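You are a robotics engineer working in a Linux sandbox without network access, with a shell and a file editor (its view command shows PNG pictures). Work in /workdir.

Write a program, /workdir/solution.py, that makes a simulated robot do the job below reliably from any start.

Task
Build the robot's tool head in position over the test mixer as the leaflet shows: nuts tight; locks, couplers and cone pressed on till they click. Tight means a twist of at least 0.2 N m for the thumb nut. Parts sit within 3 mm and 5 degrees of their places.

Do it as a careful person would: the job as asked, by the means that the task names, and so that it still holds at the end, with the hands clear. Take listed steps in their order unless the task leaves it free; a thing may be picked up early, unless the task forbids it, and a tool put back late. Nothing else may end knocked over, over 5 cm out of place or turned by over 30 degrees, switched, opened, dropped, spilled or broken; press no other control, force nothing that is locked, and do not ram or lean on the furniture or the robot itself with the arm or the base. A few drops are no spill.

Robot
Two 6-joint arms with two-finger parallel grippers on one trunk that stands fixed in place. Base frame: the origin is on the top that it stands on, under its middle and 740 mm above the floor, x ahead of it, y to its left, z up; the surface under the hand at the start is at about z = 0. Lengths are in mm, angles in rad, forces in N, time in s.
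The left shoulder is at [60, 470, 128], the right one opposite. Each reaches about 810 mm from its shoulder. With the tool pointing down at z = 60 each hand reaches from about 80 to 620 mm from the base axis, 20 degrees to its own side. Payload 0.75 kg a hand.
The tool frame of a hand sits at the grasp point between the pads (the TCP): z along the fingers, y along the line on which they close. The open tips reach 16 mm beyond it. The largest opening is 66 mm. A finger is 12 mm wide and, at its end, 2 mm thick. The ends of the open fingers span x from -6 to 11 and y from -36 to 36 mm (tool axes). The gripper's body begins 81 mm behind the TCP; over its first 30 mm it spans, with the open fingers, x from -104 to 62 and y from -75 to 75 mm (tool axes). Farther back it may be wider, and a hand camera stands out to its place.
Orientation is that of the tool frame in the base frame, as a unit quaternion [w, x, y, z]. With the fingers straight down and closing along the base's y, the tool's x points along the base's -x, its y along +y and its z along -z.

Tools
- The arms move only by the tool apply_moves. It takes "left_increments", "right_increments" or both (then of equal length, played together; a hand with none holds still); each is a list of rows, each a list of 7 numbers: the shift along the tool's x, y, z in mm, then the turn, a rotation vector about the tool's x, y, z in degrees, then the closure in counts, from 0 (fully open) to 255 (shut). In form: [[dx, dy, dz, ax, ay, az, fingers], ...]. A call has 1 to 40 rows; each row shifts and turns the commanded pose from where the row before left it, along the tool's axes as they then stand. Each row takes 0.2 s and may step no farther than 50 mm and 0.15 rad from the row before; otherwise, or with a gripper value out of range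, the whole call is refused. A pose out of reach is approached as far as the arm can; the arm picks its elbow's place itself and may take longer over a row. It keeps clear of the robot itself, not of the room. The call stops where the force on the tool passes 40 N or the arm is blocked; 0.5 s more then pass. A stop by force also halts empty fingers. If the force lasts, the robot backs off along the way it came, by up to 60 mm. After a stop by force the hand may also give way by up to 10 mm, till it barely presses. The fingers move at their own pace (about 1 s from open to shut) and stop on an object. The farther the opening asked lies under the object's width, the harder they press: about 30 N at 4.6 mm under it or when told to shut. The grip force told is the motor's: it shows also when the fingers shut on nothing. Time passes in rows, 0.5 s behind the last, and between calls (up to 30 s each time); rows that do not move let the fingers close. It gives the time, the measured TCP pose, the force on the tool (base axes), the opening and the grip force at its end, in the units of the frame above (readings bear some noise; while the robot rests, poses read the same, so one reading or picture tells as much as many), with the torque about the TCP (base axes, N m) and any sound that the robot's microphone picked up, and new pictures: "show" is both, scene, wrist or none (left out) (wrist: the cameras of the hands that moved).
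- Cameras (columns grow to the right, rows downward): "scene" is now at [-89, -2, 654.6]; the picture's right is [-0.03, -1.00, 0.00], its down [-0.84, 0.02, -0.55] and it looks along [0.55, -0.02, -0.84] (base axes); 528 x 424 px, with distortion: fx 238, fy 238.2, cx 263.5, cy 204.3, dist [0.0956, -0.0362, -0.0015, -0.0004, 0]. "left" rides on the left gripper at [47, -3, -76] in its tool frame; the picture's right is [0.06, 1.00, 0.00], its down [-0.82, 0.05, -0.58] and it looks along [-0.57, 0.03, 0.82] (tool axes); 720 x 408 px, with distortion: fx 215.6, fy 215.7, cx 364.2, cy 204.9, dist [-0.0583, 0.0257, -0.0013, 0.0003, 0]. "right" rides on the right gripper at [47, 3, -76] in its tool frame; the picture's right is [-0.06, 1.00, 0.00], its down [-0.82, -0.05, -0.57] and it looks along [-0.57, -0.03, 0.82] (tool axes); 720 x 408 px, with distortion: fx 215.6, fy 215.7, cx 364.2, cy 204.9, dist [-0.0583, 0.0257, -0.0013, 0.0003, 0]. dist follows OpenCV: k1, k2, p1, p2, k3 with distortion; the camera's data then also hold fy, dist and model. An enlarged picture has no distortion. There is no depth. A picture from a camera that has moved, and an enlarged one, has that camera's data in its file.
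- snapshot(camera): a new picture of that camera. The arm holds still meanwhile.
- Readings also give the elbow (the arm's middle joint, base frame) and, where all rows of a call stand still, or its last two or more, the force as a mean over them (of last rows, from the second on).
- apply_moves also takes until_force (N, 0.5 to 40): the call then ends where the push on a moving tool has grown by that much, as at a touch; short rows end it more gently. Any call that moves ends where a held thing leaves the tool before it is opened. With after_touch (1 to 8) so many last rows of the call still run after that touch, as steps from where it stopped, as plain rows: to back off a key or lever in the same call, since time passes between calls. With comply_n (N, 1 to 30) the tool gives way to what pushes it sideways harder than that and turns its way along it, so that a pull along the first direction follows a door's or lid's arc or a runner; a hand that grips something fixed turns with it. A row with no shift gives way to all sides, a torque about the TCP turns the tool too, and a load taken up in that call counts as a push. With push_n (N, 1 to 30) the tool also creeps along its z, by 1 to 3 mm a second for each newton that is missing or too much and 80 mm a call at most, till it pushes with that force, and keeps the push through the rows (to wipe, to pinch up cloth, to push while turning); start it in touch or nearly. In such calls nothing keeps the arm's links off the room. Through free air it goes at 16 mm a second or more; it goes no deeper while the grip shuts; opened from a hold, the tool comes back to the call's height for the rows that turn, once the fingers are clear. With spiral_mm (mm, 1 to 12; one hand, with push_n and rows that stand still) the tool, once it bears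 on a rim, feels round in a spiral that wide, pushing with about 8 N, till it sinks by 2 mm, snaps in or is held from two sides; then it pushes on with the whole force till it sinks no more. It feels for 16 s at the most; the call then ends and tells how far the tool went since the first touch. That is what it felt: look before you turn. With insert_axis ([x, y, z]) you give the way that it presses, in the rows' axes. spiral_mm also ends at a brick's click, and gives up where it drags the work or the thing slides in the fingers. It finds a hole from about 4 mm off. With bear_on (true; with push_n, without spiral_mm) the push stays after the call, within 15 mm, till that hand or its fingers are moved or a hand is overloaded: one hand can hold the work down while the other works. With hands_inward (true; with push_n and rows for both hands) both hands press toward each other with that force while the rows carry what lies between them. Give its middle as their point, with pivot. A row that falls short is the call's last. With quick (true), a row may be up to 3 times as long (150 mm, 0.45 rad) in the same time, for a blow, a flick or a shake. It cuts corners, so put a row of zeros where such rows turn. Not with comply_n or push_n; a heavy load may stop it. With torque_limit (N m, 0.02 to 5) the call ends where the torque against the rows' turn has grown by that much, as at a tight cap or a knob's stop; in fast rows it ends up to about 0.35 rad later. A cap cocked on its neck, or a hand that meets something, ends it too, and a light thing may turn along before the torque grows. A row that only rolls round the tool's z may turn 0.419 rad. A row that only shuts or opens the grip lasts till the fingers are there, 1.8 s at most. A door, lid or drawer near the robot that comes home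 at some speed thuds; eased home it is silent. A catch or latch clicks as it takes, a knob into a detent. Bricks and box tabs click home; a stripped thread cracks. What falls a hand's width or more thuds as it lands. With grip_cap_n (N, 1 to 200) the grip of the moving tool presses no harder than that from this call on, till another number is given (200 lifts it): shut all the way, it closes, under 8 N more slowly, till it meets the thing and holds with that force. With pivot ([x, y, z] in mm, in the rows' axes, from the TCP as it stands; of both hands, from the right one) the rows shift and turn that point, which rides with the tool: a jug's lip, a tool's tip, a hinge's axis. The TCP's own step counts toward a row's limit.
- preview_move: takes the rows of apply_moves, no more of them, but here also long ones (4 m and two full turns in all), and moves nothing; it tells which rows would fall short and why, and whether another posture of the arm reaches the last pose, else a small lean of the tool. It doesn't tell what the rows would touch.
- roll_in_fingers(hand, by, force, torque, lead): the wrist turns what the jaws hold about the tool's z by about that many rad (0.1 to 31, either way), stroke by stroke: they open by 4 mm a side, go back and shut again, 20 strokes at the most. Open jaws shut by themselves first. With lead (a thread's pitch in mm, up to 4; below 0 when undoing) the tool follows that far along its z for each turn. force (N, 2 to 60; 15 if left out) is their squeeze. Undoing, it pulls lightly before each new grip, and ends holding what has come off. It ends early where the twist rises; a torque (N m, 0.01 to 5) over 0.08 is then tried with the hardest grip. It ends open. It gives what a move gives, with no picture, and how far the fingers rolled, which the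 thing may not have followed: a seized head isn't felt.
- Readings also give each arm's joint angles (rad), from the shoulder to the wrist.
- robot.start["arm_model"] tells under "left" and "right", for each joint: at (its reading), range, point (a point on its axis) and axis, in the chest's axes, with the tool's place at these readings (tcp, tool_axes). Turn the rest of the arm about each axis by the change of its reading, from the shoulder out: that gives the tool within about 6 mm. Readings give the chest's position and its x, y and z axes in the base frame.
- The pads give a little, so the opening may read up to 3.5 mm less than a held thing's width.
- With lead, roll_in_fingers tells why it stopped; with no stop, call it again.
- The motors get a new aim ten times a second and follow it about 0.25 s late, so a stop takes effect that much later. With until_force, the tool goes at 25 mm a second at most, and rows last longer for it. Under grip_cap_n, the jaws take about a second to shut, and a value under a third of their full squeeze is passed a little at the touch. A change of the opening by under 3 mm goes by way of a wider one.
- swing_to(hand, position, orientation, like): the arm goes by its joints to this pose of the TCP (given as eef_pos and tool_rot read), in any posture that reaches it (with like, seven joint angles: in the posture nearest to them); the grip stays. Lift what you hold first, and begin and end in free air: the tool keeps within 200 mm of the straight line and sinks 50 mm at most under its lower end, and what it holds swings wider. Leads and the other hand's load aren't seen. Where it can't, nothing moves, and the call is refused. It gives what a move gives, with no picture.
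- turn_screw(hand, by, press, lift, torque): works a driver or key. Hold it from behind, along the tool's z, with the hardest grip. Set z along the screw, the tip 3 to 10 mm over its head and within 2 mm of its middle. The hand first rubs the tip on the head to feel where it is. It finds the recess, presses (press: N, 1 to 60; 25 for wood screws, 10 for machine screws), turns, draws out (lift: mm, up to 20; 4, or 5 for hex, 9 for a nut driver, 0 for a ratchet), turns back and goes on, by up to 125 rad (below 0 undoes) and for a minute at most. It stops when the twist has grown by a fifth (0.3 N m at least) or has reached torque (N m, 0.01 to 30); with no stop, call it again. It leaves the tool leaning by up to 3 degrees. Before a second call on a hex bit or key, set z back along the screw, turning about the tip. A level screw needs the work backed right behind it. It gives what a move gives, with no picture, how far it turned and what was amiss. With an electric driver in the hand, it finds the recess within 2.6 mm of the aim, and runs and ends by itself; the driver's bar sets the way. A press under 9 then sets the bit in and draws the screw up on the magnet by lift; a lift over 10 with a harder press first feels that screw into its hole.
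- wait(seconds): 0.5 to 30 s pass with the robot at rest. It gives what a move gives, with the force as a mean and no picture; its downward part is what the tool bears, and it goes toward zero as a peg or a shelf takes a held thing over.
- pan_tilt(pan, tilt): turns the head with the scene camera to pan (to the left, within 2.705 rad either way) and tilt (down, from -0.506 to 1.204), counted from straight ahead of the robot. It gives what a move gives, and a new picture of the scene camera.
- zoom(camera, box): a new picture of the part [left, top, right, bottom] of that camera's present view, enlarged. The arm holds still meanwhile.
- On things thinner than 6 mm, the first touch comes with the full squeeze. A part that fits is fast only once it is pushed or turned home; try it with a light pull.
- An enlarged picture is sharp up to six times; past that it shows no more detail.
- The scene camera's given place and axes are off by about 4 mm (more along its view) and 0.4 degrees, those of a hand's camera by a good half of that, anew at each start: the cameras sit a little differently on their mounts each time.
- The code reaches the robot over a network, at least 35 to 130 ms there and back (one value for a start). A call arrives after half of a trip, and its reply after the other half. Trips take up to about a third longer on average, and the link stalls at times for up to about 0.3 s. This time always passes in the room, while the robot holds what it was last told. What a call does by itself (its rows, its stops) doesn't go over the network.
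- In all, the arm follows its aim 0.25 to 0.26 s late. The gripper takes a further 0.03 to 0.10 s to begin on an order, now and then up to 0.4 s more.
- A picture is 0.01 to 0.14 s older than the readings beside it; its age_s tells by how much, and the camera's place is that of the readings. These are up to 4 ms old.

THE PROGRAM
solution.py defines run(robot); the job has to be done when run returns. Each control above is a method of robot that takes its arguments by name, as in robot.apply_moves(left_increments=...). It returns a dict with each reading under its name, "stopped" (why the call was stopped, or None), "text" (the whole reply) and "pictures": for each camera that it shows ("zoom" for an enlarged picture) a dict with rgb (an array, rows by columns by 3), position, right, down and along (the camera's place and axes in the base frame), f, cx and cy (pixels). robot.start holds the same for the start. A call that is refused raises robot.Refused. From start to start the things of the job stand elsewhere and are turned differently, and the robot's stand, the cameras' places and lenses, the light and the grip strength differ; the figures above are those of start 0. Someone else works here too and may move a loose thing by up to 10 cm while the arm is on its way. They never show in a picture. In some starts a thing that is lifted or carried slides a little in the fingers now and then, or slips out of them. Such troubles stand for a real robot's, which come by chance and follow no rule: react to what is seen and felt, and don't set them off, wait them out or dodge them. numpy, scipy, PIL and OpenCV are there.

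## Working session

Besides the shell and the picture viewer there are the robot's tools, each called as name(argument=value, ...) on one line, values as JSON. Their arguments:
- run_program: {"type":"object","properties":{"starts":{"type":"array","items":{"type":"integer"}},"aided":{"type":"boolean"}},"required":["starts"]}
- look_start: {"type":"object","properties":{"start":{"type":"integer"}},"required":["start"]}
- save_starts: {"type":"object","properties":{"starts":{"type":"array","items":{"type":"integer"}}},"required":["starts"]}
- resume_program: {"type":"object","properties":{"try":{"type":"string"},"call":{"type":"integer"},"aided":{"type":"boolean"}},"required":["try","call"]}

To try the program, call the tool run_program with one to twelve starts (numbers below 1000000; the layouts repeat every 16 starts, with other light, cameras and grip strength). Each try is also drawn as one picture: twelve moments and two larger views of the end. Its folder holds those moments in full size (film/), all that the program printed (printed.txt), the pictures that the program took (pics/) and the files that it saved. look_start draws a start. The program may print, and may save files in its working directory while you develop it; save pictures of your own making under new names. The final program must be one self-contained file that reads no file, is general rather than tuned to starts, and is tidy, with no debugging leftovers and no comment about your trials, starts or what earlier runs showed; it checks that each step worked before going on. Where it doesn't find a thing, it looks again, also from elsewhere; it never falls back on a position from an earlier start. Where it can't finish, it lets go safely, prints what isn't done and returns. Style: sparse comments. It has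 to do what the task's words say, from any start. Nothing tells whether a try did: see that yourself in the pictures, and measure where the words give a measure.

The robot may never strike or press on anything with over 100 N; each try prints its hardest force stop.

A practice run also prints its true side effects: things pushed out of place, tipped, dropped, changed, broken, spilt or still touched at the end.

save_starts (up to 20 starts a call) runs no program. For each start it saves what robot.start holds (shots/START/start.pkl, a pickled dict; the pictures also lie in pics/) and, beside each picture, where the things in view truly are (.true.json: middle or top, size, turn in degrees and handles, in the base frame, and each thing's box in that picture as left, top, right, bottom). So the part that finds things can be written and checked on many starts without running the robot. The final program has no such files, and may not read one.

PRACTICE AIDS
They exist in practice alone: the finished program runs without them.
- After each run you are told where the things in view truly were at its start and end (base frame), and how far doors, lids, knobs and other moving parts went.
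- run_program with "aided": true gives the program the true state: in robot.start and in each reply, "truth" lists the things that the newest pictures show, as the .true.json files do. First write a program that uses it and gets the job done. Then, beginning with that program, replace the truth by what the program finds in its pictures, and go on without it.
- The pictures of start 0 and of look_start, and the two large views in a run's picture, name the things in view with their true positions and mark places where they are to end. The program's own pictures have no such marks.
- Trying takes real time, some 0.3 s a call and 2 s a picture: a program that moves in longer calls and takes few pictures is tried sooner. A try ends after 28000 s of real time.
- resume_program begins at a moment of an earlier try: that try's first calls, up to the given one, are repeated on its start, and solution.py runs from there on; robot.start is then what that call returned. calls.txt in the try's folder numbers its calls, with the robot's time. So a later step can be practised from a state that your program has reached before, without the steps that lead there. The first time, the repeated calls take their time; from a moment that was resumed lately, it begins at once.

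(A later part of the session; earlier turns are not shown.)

```bash
cd /workdir && ls && wc -l src/*.py && ls dev && cat dev/build.py
```

```text
dev
m.png
pics
runs
shots
solution.py
src
src_031
start0
  183 src/a_geom.py
  214 src/b_vision.py
  117 src/c_parts.py
  191 src/d_survey.py
  363 src/e_arm.py
  220 src/f_plan.py
  175 src/g_table.py
  196 src/h_hands.py
  209 src/i_mount.py
  186 src/j_job.py
 2054 total
__pycache__
arm0.py
ba.py
blot2.py
blot_test.py
build.py
cal.py
cams.pkl
crop.py
devtools.py
dims2.py
dims3.py
draw.py
drops.py
exp_drop.py
exp_slip.py
fitlib.py
geo0.py
geo1.py
j1.py
j2.py
kin.py
lie2.py
lie_test.py
lie_up.py
lie_v.py
m.png
m2.png
m3.png
mc.py
mc_turn.py
mock.py
mont.py
o1.txt
o2.txt
rec.py
replay.py
show.sh
span.sh
sub.py
t1.py
t10.py
t11.py
t12.py
t13.py
t14.py
t2.py
t3.py
t4.py
t5.py
t6.py
t7.py
t8.py
t9.py
truth.py
u1.py
u2.py
views9.pkl
vis.py
why.py
"""python3 dev/build.py [final]: joins src/*.py into solution.py"""
import glob,sys,re
final='final' in sys.argv
out=[]
for f in sorted(glob.glob('/workdir/src/[a-z]_*.py')):
    for l in open(f).read().rstrip('\n').split('\n'):
        if re.match(r'from [a-z]_\w+ import \*',l): continue
        if l.endswith('#dev') and final: continue
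        if l.startswith('from devtools'): out.append("import sys; sys.path.insert(0,'/workdir/dev')")
        out.append(l)
s=re.sub(r'\n{4,}','\n\n\n','\n'.join(out))+'\n'
for a in sys.argv[1:]:
    if '=' in a: s+=a+'\n'
    elif a.endswith('.py'): s+='\n'+open(a).read()
open('/workdir/solution.py','w').write(s); compile(s,'solution.py','exec'); print(len(s.split('\n')),'lines')
```

```bash
cd /workdir && cat src/a_geom.py src/b_vision.py
```

```text
"""Builds the tool head over the test mixer, step by step as the leaflet shows.

Lengths are in mm. Every part has an edge model; the cameras lay these models on their pictures to tell
where the parts are, and the same fits keep a model of each arm's true pose up to date.
"""
from devtools import DEV  #dev
import re
from collections import namedtuple
from contextlib import suppress
from itertools import cycle, permutations, product

import cv2
import numpy as np
from scipy.spatial import cKDTree
from scipy.spatial.transform import Rotation

inv = np.linalg.inv
norm = np.linalg.norm
SIDES = (-1, 1)


class Trouble(Exception):
    """A step did not go as planned."""


# ---------------------------------------------------------------- poses

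def pose(p=(0, 0, 0), R=np.eye(3)):
    T = np.eye(4)
    T[:3, :3], T[:3, 3] = R, p
    return T


def spin(v):
    return cv2.Rodrigues(np.array(v, float))[0]


def turn_of(R):
    return Rotation.from_matrix(R[:3, :3]).as_rotvec()


def about_y(degrees):
    return spin([0, np.radians(degrees), 0])


def about_z(degrees):
    return spin([0, 0, np.radians(degrees)])


def yaw_of(T):
    return np.degrees(np.arctan2(T[1, 0] - T[0, 1], T[0, 0] + T[1, 1]))


def tilt_of(T):
    return np.degrees(np.arccos(np.clip(T[2, 2], -1, 1)))


def twist(v):
    return pose(v[:3], spin(v[3:]))


def twist_of(T):
    return np.r_[T[:3, 3], turn_of(T)]


def carry(T, P):
    return np.asarray(P, float) @ T[:3, :3].T + T[:3, 3]


def raised(T, dz):
    return pose((0, 0, dz)) @ T


def between(A, B, share):
    return pose(A[:3, 3] + share * (B[:3, 3] - A[:3, 3]), A[:3, :3] @ spin(share * turn_of(inv(A) @ B)))


def cube(p, half):
    return p + half * np.array([(i, j, k) for i in SIDES for j in SIDES for k in SIDES])


def spread(mm, degrees):
    """The covariance of a pose that may be off by so much along and about its axes."""
    return np.diag(np.r_[np.broadcast_to(mm, 3), np.radians(np.broadcast_to(degrees, 3))] ** 2 + 1e-10)


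# ---------------------------------------------------------------- shapes

def block(x, y, sx, sy, z0, z1, soft=0.0):
    return 'block', np.array([x, y, (z0 + z1) / 2]), np.array([sx, sy, z1 - z0]) / 2, soft


def rod(x, y, d, z0, z1, top=None, soft=0.0):
    return 'rod', np.array([x, y, (z0 + z1) / 2]), np.array([d, top or d, z1 - z0]) / 2, soft


def ring(x, y, d, z):
    return 'ring', np.array([x, y, z], float), np.array([d, d, 0]) / 2, 0.0


def patch(x, y, z, sx, sy, sz=0):
    return 'patch', np.array([x, y, z], float), np.array([sx, sy, sz]) / 2, 0.0


def wire(a, b):
    return 'wire', (np.array(a) + b) / 2, (np.array(b) - a) / 2, 0.0


def hulls(shape):
    """The corner points of each solid of a shape."""
    a = np.linspace(0, 2 * np.pi, 16, endpoint=False)
    for kind, c, h, _ in shape:
        if kind == 'block':
            yield cube(c, h)
        elif kind == 'rod':
            yield c + np.vstack([np.c_[r * np.cos(a), r * np.sin(a), 0 * a + z] for r, z in ((h[0], -h[2]), (h[1], h[2]))])


def outline(shape, eye, step):
    """Points on the edges of a shape that face the eye, and the edges' directions."""
    P, D = [], []

    def line(a, b):
        n = max(2, int(norm(b - a) / step))
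        P.append(a + np.outer((np.arange(n) + 0.5) / n, b - a))
        D.append(np.tile((b - a) / norm(b - a), (n, 1)))

    def arc(c, r, mid, half):
        n = max(6, int(2 * half * r / step))
        a = mid + half * (2 * (np.arange(n) + 0.5) / n - 1)
        P.append(c + r * np.c_[np.cos(a), np.sin(a), 0 * a])
        D.append(np.c_[-np.sin(a), np.cos(a), 0 * a])

    for kind, c, h, soft in shape:
        e = eye - c
        if kind in ('block', 'patch'):
            h = h - 0.3 * soft
            for k, i, j in ((0, 1, 2), (1, 2, 0), (2, 0, 1)):
                for si in (-1, 1)[:2 if h[i] else 1]:
                    for sj in (-1, 1)[:2 if h[j] else 1]:
                        if h[k] and (kind == 'patch' or si * e[i] > h[i] or sj * e[j] > h[j]):
                            a = np.zeros(3)
                            a[i], a[j] = si * h[i], sj * h[j]
                            line(c + a - np.eye(3)[k] * h[k], c + a + np.eye(3)[k] * h[k])
        elif kind == 'wire':
            line(c - h, c + h)
        elif kind == 'ring':
            arc(c, h[0], 0, np.pi)
        else:
            mid = np.arctan2(e[1], e[0])
            reach = (h[0] + h[1]) / 2 + e[2] * (h[1] - h[0]) / (2 * h[2])
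            half = np.arccos(np.clip(reach / np.hypot(e[0], e[1]), -1, 1))
            for r, s in ((h[0], -1), (h[1], 1)):
                width = np.pi if s * e[2] > h[2] else half
                if width > 0.2:
                    arc(c + [0, 0, s * (h[2] - 0.3 * soft)], r - 0.3 * soft, mid, width)
            for a in (mid - half, mid + half) if 0.2 < half < 3 else ():
                out = np.array([np.cos(a), np.sin(a), 0])
                line(c + h[0] * out - [0, 0, h[2] - soft], c + h[1] * out + [0, 0, h[2] - soft])
    return np.vstack(P), np.vstack(D)


def hidden(P, eye, shape, grow=-0.45):
    """Which points the solids of a shape hide from the eye."""
    out = np.zeros(len(P), bool)
    D = eye - P
    D[np.abs(D) < 1e-9] = 1e-9
    for kind, c, h, soft in shape:
        if kind not in ('block', 'rod'):
            continue
        Q = P - c
        h = np.maximum(h + grow - 0.3 * soft, 0.05)
        a, b = (-h - Q) / D, (h - Q) / D
        near, far = np.minimum(a, b), np.maximum(a, b)
        if kind == 'block':
            near, far = near.max(1), far.min(1)
        else:
            dd, qd = (D[:, :2] ** 2).sum(1), (Q[:, :2] * D[:, :2]).sum(1)
            root = np.sqrt(np.maximum(qd ** 2 - dd * ((Q[:, :2] ** 2).sum(1) - h[:2].min() ** 2), 0))
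            near = np.maximum(near[:, 2], (-qd - root) / dd)
            far = np.minimum(far[:, 2], (-qd + root) / dd)
        out |= (np.maximum(near, 0) < np.minimum(far, 1))
    return out
from a_geom import *  #dev


# ---------------------------------------------------------------- pictures

class Picture:
    def __init__(self, data):
        self.rgb = np.ascontiguousarray(data['rgb'])
        self.f, self.c = float(data['f']), np.array([data['cx'], data['cy']], float)
        self.size = np.array(self.rgb.shape[1::-1])
        axes = np.c_[data['right'], data['down'], data['along']]
        self.cam = pose(data['position'], Rotation.from_matrix(axes).as_matrix())
        self.tone = np.log(self.rgb.astype(np.float32) + 25)
        self.mask = np.zeros(self.rgb.shape[:2], bool)
        self.blurred = {}

    def smooth(self, sigma):
        if sigma not in self.blurred:
            self.blurred[sigma] = cv2.GaussianBlur(self.tone, (0, 0), sigma)
        return self.blurred[sigma]

    def project(self, P):
        Q = carry(inv(self.cam), P)
        return self.f * Q[..., :2] / np.maximum(Q[..., 2:], 1) + self.c

    def on_level(self, uv, z):
        d = self.cam[:3, :3] @ np.r_[(np.asarray(uv) - self.c) / self.f, 1]
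        return self.cam[:3, 3] + d * (z - self.cam[2, 3]) / d[2]

    def mat(self):
        """The tone of the blue mat in this picture."""
        tones = self.tone[::4, ::4][~self.mask[::4, ::4]]
        blueness = tones[:, 2] - tones[:, 0]
        return np.median(tones[blueness > np.percentile(blueness, 88) - 0.1], 0)

    def scale(self, p):
        return self.f / norm(p - self.cam[:3, 3])

    def clear(self, uv, margin=3):
        ok = ((uv > margin) & (uv < self.size - 1 - margin)).all(1)
        u, v = uv[ok].round().astype(int).T
        ok[ok] = ~self.mask[v, u]
        return ok

    def covered(self, solids, grow):
        """The pixels that convex solids cover, each given by its corner points."""
        out = np.zeros(self.mask.shape, np.uint8)
        for P in solids:
            hull = cv2.convexHull(np.clip(self.project(P), -9000, 9000).round().astype(np.int32))
            cv2.fillConvexPoly(out, hull, 1)
            if grow:
                cv2.polylines(out, [hull], True, 1, 2 * int(grow))
        return out > 0

    def edges(self, things, others=(), pixels=5):
        """The visible edge points of placed shapes, and their directions."""
        eye = self.cam[:3, 3]
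        Ps, Ds = [], []
        for shape, T in things:
            P, D = outline(shape, carry(inv(T), eye), max(0.6, pixels / self.scale(T[:3, 3])))
            Ps.append(carry(T, P))
            Ds.append(D @ T[:3, :3].T)
        P, D = np.vstack(Ps), np.vstack(Ds)
        keep = (P - eye) @ self.cam[:3, 2] > 20
        keep &= (np.abs(self.project(P) - self.size / 2) < self.size / 2 + 60).all(1)
        P, D = P[keep], D[keep]
        for shape, T in [*things, *others]:
            keep = ~hidden(carry(inv(T), P), carry(inv(T), eye), shape)
            P, D = P[keep], D[keep]
        return P, D

    def normals(self, P, D):
        uv = self.project(P)
        t = self.project(P + 0.1 * D) - uv
        t /= norm(t, axis=1, keepdims=True) + 1e-9
        return uv, np.c_[-t[:, 1], t[:, 0]]

    def nearest_edge(self, uv, n, reach):
        """How far along each normal the likeliest edge lies, and how distinct it is."""
        step = max(0.5, reach / 6)
        s = np.arange(-15, 16) * step
        tone = self.smooth(0.8 if step < 1 else 1.4 if step < 2 else 2.2)
        line = 0
        for side in (-2, 0, 2):
            at = (uv + side * n[:, ::-1] * [1, -1])[:, None] + s[:, None] * n[:, None]
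            line = line + cv2.remap(tone, at.astype(np.float32), None, cv2.INTER_LINEAR,
                                    borderMode=cv2.BORDER_REPLICATE) / 3
        g = norm(line[:, 2:] - line[:, :-2], axis=2) / (2 * min(step, 1.5))
        mid, before, after = g[:, 1:-1], g[:, :-2], g[:, 2:]
        strength = np.where((mid >= before) & (mid > after), mid ** 2 / (mid ** 2 + 0.03 ** 2), 0)
        rank = strength * mid ** 0.25 * np.exp(-0.5 * (s[2:-2] / reach) ** 2)
        i, k = np.arange(len(uv)), rank.argmax(1)
        bend = np.minimum(before[i, k] - 2 * mid[i, k] + after[i, k], -1e-9)
        return s[2:-2][k] + step * np.clip(0.5 * (before[i, k] - after[i, k]) / bend, -1, 1), strength[i, k]


def disc(radius):
    return cv2.getStructuringElement(cv2.MORPH_ELLIPSE, (2 * int(radius) + 1,) * 2)


def shifts(pic, P, D, reach, tolerance, most):
    """The picture shifts, within reach, that lay the most edge points on like edges."""
    cell = max(1.0, tolerance / 1.5)
    r = int(reach / cell) + 1
    uv, n = pic.normals(P, D)
    low = np.clip(uv.min(0) - reach - 10, 0, pic.size - 20).astype(int)
    high = np.clip(uv.max(0) + reach + 10, low + 20, pic.size).astype(int)
    part = np.s_[low[1]:high[1], low[0]:high[0]]
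    small = cv2.resize(pic.smooth(0.8)[part], None, fx=1 / cell, fy=1 / cell, interpolation=cv2.INTER_AREA)
    blind = cv2.resize(pic.mask[part].astype(np.float32), small.shape[1::-1]) > 0
    gx, gy = cv2.Scharr(small, -1, 1, 0) / 32, cv2.Scharr(small, -1, 0, 1) / 32
    total = (gx ** 2 + gy ** 2).sum(2)
    at = np.floor((uv - low + 0.5) / cell).astype(int)
    kind = np.round(np.arctan2(n[:, 1], n[:, 0]) / np.pi * 8).astype(int) % 8
    inside = ((at >= -r) & (at < np.array(small.shape[1::-1]) + r)).all(1)
    score = np.zeros((2 * r + 1, 2 * r + 1), np.float32)
    for k in range(8):
        g = ((gx * np.cos(k * np.pi / 8) + gy * np.sin(k * np.pi / 8)) ** 2).sum(2)
        like = g / (g + 0.05 ** 2) * (g / (total + 1e-9)) ** 3
        like[blind] = 0.15
        like = np.pad(cv2.GaussianBlur(like, (0, 0), 0.8), 2 * r, constant_values=0.15)
        for u, v in at[inside & (kind == k)] + r:
            score += like[v:v + 2 * r + 1, u:u + 2 * r + 1]
    peaks = np.argwhere(score == cv2.dilate(score, np.ones((5, 5))))
    peaks = peaks[np.argsort(-score[tuple(peaks.T)])[:most]]
    return (peaks[:, ::-1] - r) * cell


class Fit:
    """The rigid move that lays the edges of placed shapes on a picture.

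    prior is the covariance of that move in the axes of frame; search and reach are in mm.
    """

    def __init__(self, pic, things, others, frame, prior, search=0.0, reach=1.5, guesses=(np.zeros(6),)):
        self.pic, self.frame, self.stiffness = pic, frame, inv(prior)
        self.x, self.score, self.count, self.cov, self.move = np.zeros(6), 0.0, 0, prior, np.eye(4)
        P, D = pic.edges(things, others)
        if len(P) < 15:
            return
        self.scale = pic.scale(np.median(P, 0))
        starts = list(guesses)
        for x in guesses if search else ():
            M = self.move_of(x)
            A = self.slopes(carry(M, P)).mean(0)
            gain = prior @ A.T @ inv(A @ prior @ A.T + np.eye(2))
            found = shifts(pic, carry(M, P), D @ M[:3, :3].T, search * self.scale, reach * self.scale, 3)
            starts += [x + gain @ shift for shift in found]
        fine = self.fine = max(1.5, 0.3 * self.scale)
        ladder = np.geomspace(max(reach * self.scale, fine), fine, 7)
        thin = slice(None, None, len(P) // 350 + 1)
        tried = [self.refine(x, ladder, P[thin], D[thin]) for x in starts]
        most = max(t[2] for t in tried) or 1
        x = max(tried, key=lambda t: t[1] * (t[2] / most) ** 0.5 * np.exp(-0.01 * t[0] @ self.stiffness @ t[0]))[0]
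        M = self.move_of(x)
        P, D = pic.edges([(shape, M @ T) for shape, T in things], others)
        self.x, self.score, self.count, H = self.refine(x, [1.5 * fine, fine, fine], carry(inv(M), P), D @ M[:3, :3])
        self.cov, self.move = inv(H), self.move_of(self.x)

    def move_of(self, x):
        return self.frame @ twist(x) @ inv(self.frame)

    def slopes(self, P):
        pic = self.pic
        Q = carry(inv(pic.cam), P)
        A = np.zeros((len(P), 2, 3))
        A[:, 0, 0] = A[:, 1, 1] = 1
        A[:, :, 2] = -Q[:, :2] / Q[:, 2:]
        A = (A * (pic.f / Q[:, 2])[:, None, None]) @ (pic.cam[:3, :3].T @ self.frame[:3, :3])
        return np.concatenate([A, np.cross(carry(inv(self.frame), P)[:, None], A)], 2)

    def refine(self, x, reaches, points, directions):
        H, score, count = self.stiffness, 0.0, 0
        for px in reaches:
            M = self.move_of(x)
            P = carry(M, points)
            uv, n = self.pic.normals(P, directions @ M[:3, :3].T)
            ok = self.pic.clear(uv)
            if ok.sum() < 15:
                return x, 0.0, 0, H
            off, strength = self.pic.nearest_edge(uv[ok], n[ok], px)
            J = np.einsum('ni,nij->nj', n[ok], self.slopes(P[ok]))
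            noise, dx = max(0.5, 0.2 * self.scale) * px / self.fine * np.sqrt(max(1, ok.sum() / 60)), np.zeros(6)
            for _ in range(4):
                w = strength / (1 + ((off - J @ dx) / (0.5 * px)) ** 2) ** 2 / noise ** 2
                H = (J.T * w) @ J + self.stiffness
                dx = np.linalg.solve(H, (J.T * w) @ off - self.stiffness @ x)
            x = x + dx
            near = np.exp(-0.5 * ((off - J @ dx) / max(1.2, 0.25 * self.scale)) ** 2)
            score, count = float((strength * near).mean()), int(ok.sum())
        return x, score, count, H


class Camera:
    """Takes undistorted pictures of a part of a camera's view."""

    def __init__(self, robot, name):
        data = robot.start['pictures'][name]
        self.robot, self.name = robot, name
        self.lens = np.array([[data['f'], 0, data['cx']], [0, data['f'], data['cy']], [0, 0, 1]])
        self.dist = np.array(data['dist'] if data.get('dist') is not None else np.zeros(5), float)
        self.size = np.array(np.shape(data['rgb'])[1::-1], float)

    def take(self, points=None, closest=6.0):
        """points are in the camera's axes; the picture is enlarged as far as they stay in it."""
        low, high = np.zeros(2), self.size
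        if points is not None:
            rays = np.c_[np.clip(points[:, :2] / np.maximum(points[:, 2:], 1), -1.6, 1.6), np.ones(len(points))]
            uv = cv2.projectPoints(rays, np.zeros(3), np.zeros(3), self.lens, self.dist)[0][:, 0]
            low, high = np.clip(uv.min(0), 0, self.size), np.clip(uv.max(0), 0, self.size)
        span = self.size * max(((high - low) / self.size).max(), 1 / closest)
        corner = np.clip((low + high - span) / 2, 0, self.size - span)
        box = [int(v) for v in np.r_[corner, corner + span].round()]
        return Picture(self.robot.zoom(camera=self.name, box=box)['pictures']['zoom'])
```

```bash
cd /workdir && cat src/c_parts.py src/d_survey.py
```

```text
from b_vision import *  #dev


# ---------------------------------------------------------------- parts

# Paints as lightness, warmth and purpleness against the mat, with their tolerances.
YELLOW = (0.15, 1.75, -0.58), (0.25, 0.4, 0.18)
RED = (-0.33, 1.5, 0.55), (0.35, 0.4, 0.2)
BRASS = (-0.22, 1.55, -0.35), (0.25, 0.35, 0.15)
TAN = (-0.1, 1.1, -0.17), (0.35, 0.25, 0.1)
ORANGE = (-0.1, 1.7, 0.02), (0.3, 0.4, 0.2)
BLUE = (-0.05, -0.8, -0.05), (0.35, 0.35, 0.18)
BLACK = (-1.17, 0.28, 0.0), (0.3, 0.3, 0.18)
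STEEL = (0.28, 0.38, 0.01), (0.22, 0.15, 0.1)
SLATE = (-0.37, 0.33, 0.01), (0.22, 0.13, 0.1)
CREAM = (0.52, 0.5, -0.02), (0.2, 0.17, 0.1)


class Kind:
    """A kind of part, in its own axes: x ahead, y along its length, z up from its foot.

    face: the size and height of its most telling painted face; ways: in how many turns about z it looks the
    same (0: round); width and tips: how wide it is where it is gripped, and how far down the fingertips go;
    entry: how far above its seat it first meets its mate; sunk: how deep it stands in the tray; weight in N;
    falls: the turns about x and y, in degrees, in which it can come to lie.
    """

    def __init__(self, name, shape, face, paint, ways, width=0.0, tips=0.0, entry=0.0, sunk=0.0, weight=0.0,
                 fastens=None, falls=((0, 90), (0, 180))):
        self.name, self.shape, self.face, self.paint, self.ways = name, shape, face, paint, ways
        self.width, self.tips, self.entry, self.sunk = width, tips, entry, sunk
        self.weight, self.fastens = weight, fastens
        self.corners = np.vstack(list(hulls(shape)))
        self.height = self.corners[:, 2].max()
        self.radius = norm(self.corners[:, :2], axis=1).max()
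        self.size, self.rests = max(self.radius, self.height / 2), [np.eye(4)]
        for turn in falls:
            T = pose(R=spin(np.radians([*turn, 0]))) @ pose((0, 0, -self.height / 2))
            self.rests.append(raised(T, -carry(T, self.corners)[:, 2].min()))


def screws(x, y, z):
    return [ring(i * x, j * y, d, z - dz) for i in SIDES for j in SIDES for d, dz in ((6.2, 0.3), (2.1, 0))]


POST_TOP, PIN_TOP, CUP_TOP, CUP_FLOOR = 94, 116.6, 48.4, 16
PINS, STUDS, SLOTS = 82, 48, 23.5
SENSOR_PORTS, AIR_PORTS = (21.5, 20), (-21.5, 20)

DOCK = Kind('dock', [
    block(0, 0, 120, 220, 0, 10, 1), block(0, 0, 62, 64.4, 10, 15.3, 1), block(-43.6, 0, 25.4, 68, 9, 43.8, 1.5),
    rod(0, 0, 50.1, 16, CUP_TOP), ring(0, 0, 37.2, CUP_TOP), *screws(53, 103, 12.7),
    *(block(0, s * PINS, 40, 22, 10, POST_TOP, 1) for s in SIDES),
    *(rod(0, s * PINS, 8, POST_TOP, PIN_TOP, soft=2) for s in SIDES)], (120, 220, 10), SLATE, 1)
TRAY = Kind('tray', [
    block(0, 0, 120.4, 200.4, 0, 6, 1), block(0, 15, 90, 160, 6, 20), *screws(53, 93, 8)],
    (120, 200, 6), CREAM, 1)
VIAL = Kind('setting vial', [
    rod(0, 0, 31, 0, 36), rod(0, 0, 31, 36, 44), rod(0, 0, 31, 44, 53), rod(0, 0, 35, 53, 62, soft=1)],
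    (35, 35, 62), YELLOW, 0, width=35, tips=50, entry=CUP_TOP - CUP_FLOOR, falls=((0, 87), (0, 180)))
PLATE = Kind('carrier plate', [
    block(0, 0, 52, 192, 0, 10), *(ring(0, s * PINS, 9.3, 10) for s in SIDES),
    *(rod(0, s * STUDS, 5.9, 10, 86, soft=1.5) for s in SIDES), *(patch(0, s * SLOTS, 9.8, 17.4, 9) for s in SIDES)],
    (52, 192, 10), STEEL, 2, width=52, tips=2, entry=PIN_TOP - POST_TOP, weight=2.7, falls=((0, 90), (0, 107)))
FINGER = Kind('gripper finger', [block(0, 0, 28, 14, 46, 57, 1), block(0, 0, 15.6, 7.7, 0, 46)],
              (28, 14, 57), TAN, 2, width=28, tips=48, entry=46, sunk=14, falls=((86, 0), (0, 82), (0, 180)))
LOCK = Kind('dock lock', [rod(0, 0, 17.7, 0, 17.7, soft=1.3), ring(0, 0, 11, 0)],
            (18, 18, 18), RED, 0, width=18, tips=6, entry=PIN_TOP - POST_TOP - 10, fastens='click')
BODY = Kind('gripper body', [
    block(0, 0, 60, 120, 12.8, 34), patch(-30, 0, 23.8, 0, 70, 16),
    *(block(0, s * STUDS, 52.4, 24, 0, 12.8) for s in SIDES), *(ring(0, s * STUDS, 7.4, 34) for s in SIDES),
    *(ring(SENSOR_PORTS[0], s * SENSOR_PORTS[1], d, 34.4) for s in SIDES for d in (16.1, 12.6)),
    *(ring(AIR_PORTS[0], s * AIR_PORTS[1], d, 34.4) for s in SIDES for d in (12, 8.1))],
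    (60, 120, 34), STEEL, 1, width=60, tips=21, entry=76, weight=3.4,
    falls=((0, 90), (0, -90), (90, 0), (-90, 0), (0, 180)))
SENSOR = Kind('finger sensor', [rod(0, 0, 14, 16.5, 32.7, soft=0.5), ring(0, 0, 7.3, 33.1), rod(0, 0, 11.8, 0, 16.5, soft=1)],
              (14, 14, 33), ORANGE, 0, width=14, tips=21, entry=14, sunk=14)
COUPLER = Kind('air coupler', [
    rod(0, 0, 15, 8.2, 15.6, soft=0.5), rod(0, 0, 13.5, 15.6, 26.7, soft=1), ring(0, 0, 5.2, 27), rod(0, 0, 7, 0, 8.2)],
    (14, 14, 27), BLUE, 0, width=14, tips=17, entry=7.5, sunk=8, fastens='click')
SLEEVE = Kind('spacer sleeve', [rod(0, 0, 17.6, 0, 19.8), ring(0, 0, 7.5, 19.8), ring(0, 0, 7.5, 0)],
              (18, 18, 20), BLACK, 0, width=18, tips=8, entry=42, falls=((0, 90),))
BAR = Kind('flange bar', [
    block(0, 0, 23.9, 123.9, 1.5, 7.5), *(ring(0, s * STUDS, 7.1, 8) for s in SIDES), rod(0, 0, 12, 8, 20, top=9.5)],
    (24, 124, 8), BLACK, 2, width=24, tips=1.5, entry=22, falls=((0, 90), (0, 121)))
NUT = Kind('thumb nut', [
    rod(0, 0, 25.9, 3.8, 13.6, soft=1), ring(0, 0, 6.4, 14), ring(0, 0, 24.5, 14),
    rod(0, 0, 13.8, 0, 4), ring(0, 0, 7, 0), ring(0, 0, 24.5, 3.6)],
    (25, 25, 14), BRASS, 0, width=26, tips=4, entry=14, fastens='thread')
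CONE = Kind('changer cone', [
    rod(0, 0, 39.7, 0, 6), rod(0, 0, 40.3, 6, 10.2), rod(0, 0, 40, 10.2, 16.5), rod(0, 0, 21.5, 16.5, 32, top=15)],
    (40, 40, 16), STEEL, 0, width=40, tips=5, entry=12, fastens='click', falls=((0, 90), (0, 129)))
TRAY_TOP = 20
THREAD = 6.0


class Thing:
    def __init__(self, kind, T):
        self.kind, self.T = kind, T
        self.cov = spread((3, 3, 0), (0, 0, 1.5 if kind.ways or self.toppled else 0))
        self.caught, self.fast, self.thread, self.borne = kind.sunk, not kind.fastens, THREAD, 0.0

    @property
    def toppled(self):
        return tilt_of(self.T) > 40

    @property
    def placed(self):
        return self.kind.shape, self.T

    @property
    def solids(self):
        return [carry(self.T, P) for P in hulls(self.kind.shape)]

    @property
    def middle(self):
        return carry(self.T, (0, 0, self.kind.height / 2))
from c_parts import *  #dev


# ---------------------------------------------------------------- finding things

MAT = np.log(np.float32([113, 140, 170]))
ROOM_LOW, ROOM_HIGH = np.array([-200, -800]), np.array([900, 800])
LEAFLET_SLOPE = 1.7
Match = namedtuple('Match', 'merit T fit')


def height_at(heights, P):
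    at = np.clip((P[..., :2] - ROOM_LOW).round().astype(int), 0, ROOM_HIGH - ROOM_LOW - 1)
    return heights[at[..., 0], at[..., 1]]


class TopView(Picture):
    """Pictures from one place, redrawn as if the camera looked straight down: a pixel is 1 mm of the table."""

    def __init__(self, pictures, low, high):
        eye = pictures[0].cam[:3, 3]
        self.low = np.array(low, int)
        x, y = np.mgrid[self.low[0]:int(high[0]), self.low[1]:int(high[1])]
        table = np.dstack([x, y, 0 * x])
        tone, seen = np.zeros((*x.shape, 3), np.float32), np.zeros(x.shape, bool)
        for pic in pictures:
            at = pic.project(table).astype(np.float32)
            valid = cv2.remap(np.pad(~pic.mask[2:-2, 2:-2], 2).astype(np.uint8), at, None, cv2.INTER_NEAREST) > 0
            tone[valid] = cv2.remap(pic.tone - pic.mat(), at, None, cv2.INTER_LINEAR)[valid]
            seen |= valid
        super().__init__(dict(rgb=np.uint8(np.clip(np.exp(tone + MAT) - 25, 0, 255)), position=eye, f=eye[2],
                              cx=eye[1] - self.low[1], cy=eye[0] - self.low[0],
                              right=(0, 1, 0), down=(1, 0, 0), along=(0, 0, -1)))
        self.mask = cv2.dilate((~seen).astype(np.uint8), disc(2)) > 0
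        colour = cv2.transform(tone, np.array([[1 / 3, 1 / 3, 1 / 3], [1, 0, -1], [0.5, -1, 0.5]]))
        self.colour = cv2.resize(colour, None, fx=0.5, fy=0.5, interpolation=cv2.INTER_AREA)
        light, warmth, purple = cv2.split(cv2.blur(colour, (3, 3)))
        self.bare = (light > -0.75) & (light < 0.3) & (np.abs(warmth) < 0.2) & (np.abs(purple) < 0.15)

    def painted(self, paint):
        """How like the paint each pixel is, at half size."""
        off = (((self.colour - np.float32(paint[0])) / np.float32(paint[1])) ** 2).sum(2)
        return np.exp(-off ** 2 / 12)

    def likely(self, kind, foot, like, within):
        """The poses in which the kind's face covers the most of its paint and has the least of it around."""
        sx, sy, z = kind.face
        grow = self.f / (self.f - foot - z) / 2
        n = int((kind.radius + 12) * grow)
        v, u = np.mgrid[-n:n + 1, -n:n + 1] / grow
        best, best_yaw = np.full(like.shape, -1, np.float32), np.zeros(like.shape)
        for yaw in np.radians(np.arange(-90, 90, 9) if kind.ways else [0]):
            a, b = v * np.cos(yaw) + u * np.sin(yaw), u * np.cos(yaw) - v * np.sin(yaw)
            beyond = np.maximum(abs(a) - sx / 2, abs(b) - sy / 2) if kind.ways else np.hypot(a, b) - sx / 2
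            inner, outer = beyond < 0, (beyond > 2) & (beyond < 9)
            score = cv2.filter2D(like, -1, np.float32(inner / inner.sum() - outer / outer.sum()))
            best_yaw[score > best] = np.degrees(yaw)
            best = np.maximum(best, score)
        peaks = np.argwhere((best == cv2.dilate(best, np.ones((13, 13)))) & (best > 0.15))
        found = [(self.on_level(2 * at[::-1] + 0.5, foot + z), best_yaw[tuple(at)], best[tuple(at)]) for at in peaks]
        found = sorted((f for f in found if within(f[0])), key=lambda f: -f[2])[:4]
        return [pose((*p[:2], foot), about_z(yaw)) for p, yaw, score in found if score > 0.65 * found[0][2]]

    def unexplained(self, known):
        """The pixels that show no known thing, or only one so low that a part may lie on it."""
        solids = [P for t in known for P in t.solids if t.kind.width or P[:, 2].max() > TRAY_TOP + 1]
        return np.float32(~self.covered(solids, 2) & ~self.mask)

    def blots(self, kind, known, backdrop, within):
        """Where there are patches of the kind's paint that nothing known accounts for, the likeliest first."""
        like = self.painted(kind.paint)
        table = 2 * np.dstack(np.indices(like.shape)) + self.low
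        for z in range(0, 270, 15):
            like[height_at(backdrop, table + (self.cam[:2, 3] - table) * z / self.f) > z] = 0
        like = cv2.blur(like * cv2.resize(self.unexplained(known), like.shape[::-1]), (3, 3))
        count, labels, stats, centres = cv2.connectedComponentsWithStats(np.uint8(like > 0.4))
        area, face = 4 * stats[:, 4], kind.face[0] * kind.face[1]
        sized = [i for i in range(1, count) if 0.1 * face < area[i] < 4 * kind.radius * max(kind.height, 2 * kind.radius)]
        sized.sort(key=lambda i: -like[labels == i].mean() * min(1, area[i] / face) ** 0.5)
        places = [self.on_level(2 * centres[i] + 0.5, min(kind.face[0], 30) / 2) for i in sized]
        return [p for p in places if within(p)][:3]

    def find(self, kind, known, within, foot=0.0):
        """The pose of an upright part of this kind that is none of the known things, or None."""
        explained = self.covered([P for t in known for P in t.solids], 2) | self.mask
        taken = self.covered([P for t in known if t.kind is not TRAY for P in t.solids], 0) | self.mask
        like = self.painted(kind.paint)
        free = cv2.resize(np.float32(~taken), like.shape[::-1])
        sx, sy, z = kind.face
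        face = next(hulls([block(0, 0, sx, sy, z, z) if kind.ways else rod(0, 0, sx, z, z)]))
        best, least = None, 0.0
        for T in self.likely(kind, foot, like * free, within):
            for turn in (0, 180) if kind.ways == 1 else (0,):
                guess = T @ pose(R=about_z(turn))
                fit = Fit(self, [(kind.shape, guess)], [t.placed for t in known], guess,
                          spread((15, 15, 0), (0, 0, 6 if kind.ways else 0)), search=20, reach=4 if kind.ways else 2)
                thing = Thing(kind, fit.move @ guess)
                on_face = cv2.resize(np.float32(self.covered([carry(thing.T, face)], 0)), like.shape[::-1]) * free
                paint = (like * on_face).sum() / (on_face.sum() + 1)
                around = self.covered(thing.solids, 10) & ~self.covered(thing.solids, 4)
                alone = (self.bare | explained)[around].mean() if around.any() else 0
                DEV.log('   cand', kind.name, thing.T[:2, 3], yaw_of(thing.T), float(paint), fit.score, float(alone))  #dev
                merit = fit.score ** 2 * paint ** 0.5 * alone
                if fit.score > 0.5 and paint > (0.15 if fit.score > 0.85 else 0.3) and alone > 0.55 and merit > least:
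                    best, least = thing.T, merit
        return best

    def strangers(self, known):
        """How high unknown things ahead may be over each pixel's place, by how far their images stretch.

        The leaflet, which is white, leans back from its front edge.
        """
        other = ~self.bare & ~self.mask & ~self.covered([P for t in known for P in t.solids], 6)
        other = cv2.morphologyEx(other.astype(np.uint8), cv2.MORPH_OPEN, disc(3))
        other = cv2.morphologyEx(other, cv2.MORPH_CLOSE, disc(5))
        radii = np.arange(200, 1300)
        angles = np.radians(np.arange(-50, 50, 0.1))[:, None]
        at = np.dstack([self.c[0] + radii * np.sin(angles), self.c[1] + radii * np.cos(angles)])
        rays = cv2.remap(other, at.astype(np.float32), None, cv2.INTER_NEAREST) > 0
        end = np.minimum.accumulate(np.where(rays, radii[-1], radii)[:, ::-1], 1)[:, ::-1]
        front = np.maximum.accumulate(np.where(rays, 0, radii), 1)
        v, u = np.mgrid[:self.size[1], :self.size[0]] - self.c[::-1, None, None]
        at = np.float32(np.dstack([np.hypot(u, v) - radii[0], (np.degrees(np.arctan2(u, v)) + 50) / 0.1]))
        tall, sloping = (cv2.remap(np.float32(rays * z), at, None, cv2.INTER_NEAREST)
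                         for z in (self.f * (1 - radii / end) + 5, LEAFLET_SLOPE * (radii - front) + 15))
        white = cv2.resize(self.painted(CREAM), self.size) * other
        leaflet = cv2.blur(white, (120, 120)) > 0.2 * cv2.blur(np.float32(other), (120, 120))
        return np.where(leaflet, other * cv2.dilate(np.minimum(tall, sloping), np.ones((1, 141))), tall)


def ground(p, others):
    """The height of the highest flat top at a place."""
    return max([0.0] + [carry(T, c)[2] + h[2] for shape, T in others for kind, c, h, _ in shape
                        if kind == 'block' and (abs(carry(inv(T), p) - c) < h)[:2].all()])


class Inspection:
    """Close pictures of a part from several sides, from which to tell how it lies."""

    SLACK = spread(2, 1)

    def __init__(self, kind, point, pictures, known):
        self.kind, self.point, self.pictures = kind, point, pictures
        self.centre, self.others = (0, 0, kind.height / 2), [t.placed for t in known]
        self.painted = next(hulls([block(0, 0, 0.7 * kind.face[0], 0.7 * kind.face[1], kind.tips, kind.face[2])]))
        self.tops = [TopView([pic], point[:2] - 2 * kind.size - 60, point[:2] + 2 * kind.size + 60) for pic in pictures]
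        self.likes = [cv2.resize(top.painted(kind.paint), top.size) * top.unexplained(known) for top in self.tops]

    def fits(self, T, prior, search):
        """For each picture, the part's best pose near T."""
        frame, found = pose(carry(T, self.centre)), []
        for pic, top, like in zip(self.pictures, self.tops, self.likes):
            fit = Fit(pic, [(self.kind.shape, T)], self.others, frame, prior, search, reach=1 + 0.06 * search)
            on_paint = top.covered([carry(fit.move @ T, self.painted)], 0)
            paint = like[on_paint].sum() / (on_paint.sum() + 1)
            found.append(Match(max(0.0, fit.score - 0.45) * fit.count ** 0.5 * min(paint, 0.3), fit.move @ T, fit))
        return found

    def agreed(self, T, prior):
        """The pose near T on which the pictures agree."""
        for search in (20 + 0.5 * self.kind.size, 6):
            matches, stiffness, pull = self.fits(T, prior + self.SLACK, search), inv(prior), np.zeros(6)
            for fit in (m.fit for m in matches if m.merit > 0.4 * max(m.merit for m in matches)):
                told = inv(fit.cov) - fit.stiffness
                trust = inv(np.eye(6) + told @ self.SLACK)
                stiffness, pull = stiffness + trust @ told, pull + trust @ inv(fit.cov) @ fit.x
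            T = matches[0].fit.move_of(np.linalg.solve(stiffness, pull)) @ T
        merits = sorted(m.merit for m in self.fits(T, 2 * self.SLACK, 5))
        near = norm(carry(T, self.centre)[:2] - self.point[:2]) < self.kind.size + 25
        return Match(sum(merits) * (near and merits[-2:][0] > 0.3), T, None)

    def lie(self):
        """The part's pose, upright, fallen or leaning on something, or None."""
        kind, search, lies = self.kind, 20 + 0.5 * self.kind.size, []
        feet = {ground(self.point + (*d, 0), self.others) for d in product(np.linspace(-1, 1, 5) * kind.size, repeat=2)}
        for rest in kind.rests:
            yaws = range(0, 360, 12 if kind.size > 50 else 20) if kind.ways or abs(rest[2, 2]) < 0.9 else (0,)
            for foot in sorted(feet)[:3]:
                guesses = [pose((*self.point[:2], foot), about_z(yaw)) @ rest for yaw in yaws]
                found = [m for T in guesses for m in self.fits(T, spread((20, 20, 0), (0, 0, 8)), search)]
                found = [self.agreed(m.T, spread((20, 20, 0), (0, 0, 3))) for m in sorted(found, key=lambda m: -m.merit)[:4]]
                lies.append(best := max(found, key=lambda m: m.merit))
                DEV.log('   lie', kind.name, f'{tilt_of(rest):.0f}', foot, best.merit)  #dev
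                if feet != {0}:
                    leaning = self.agreed(best.T, spread(10, 12))
                    lies.append(leaning._replace(merit=0.8 * leaning.merit))
                    DEV.log('      leaning', f'{tilt_of(leaning.T):.0f}', leaning.T[2, 3] - rest[2, 3], leaning.merit)  #dev
        merit, T, _ = max(lies, key=lambda m: m.merit)
        if merit and not kind.ways:
            T = pose(T[:3, 3], about_z(np.degrees(np.arctan2(T[1, 2], T[0, 2]))) @ about_y(tilt_of(T)))
        return T if merit else None
```

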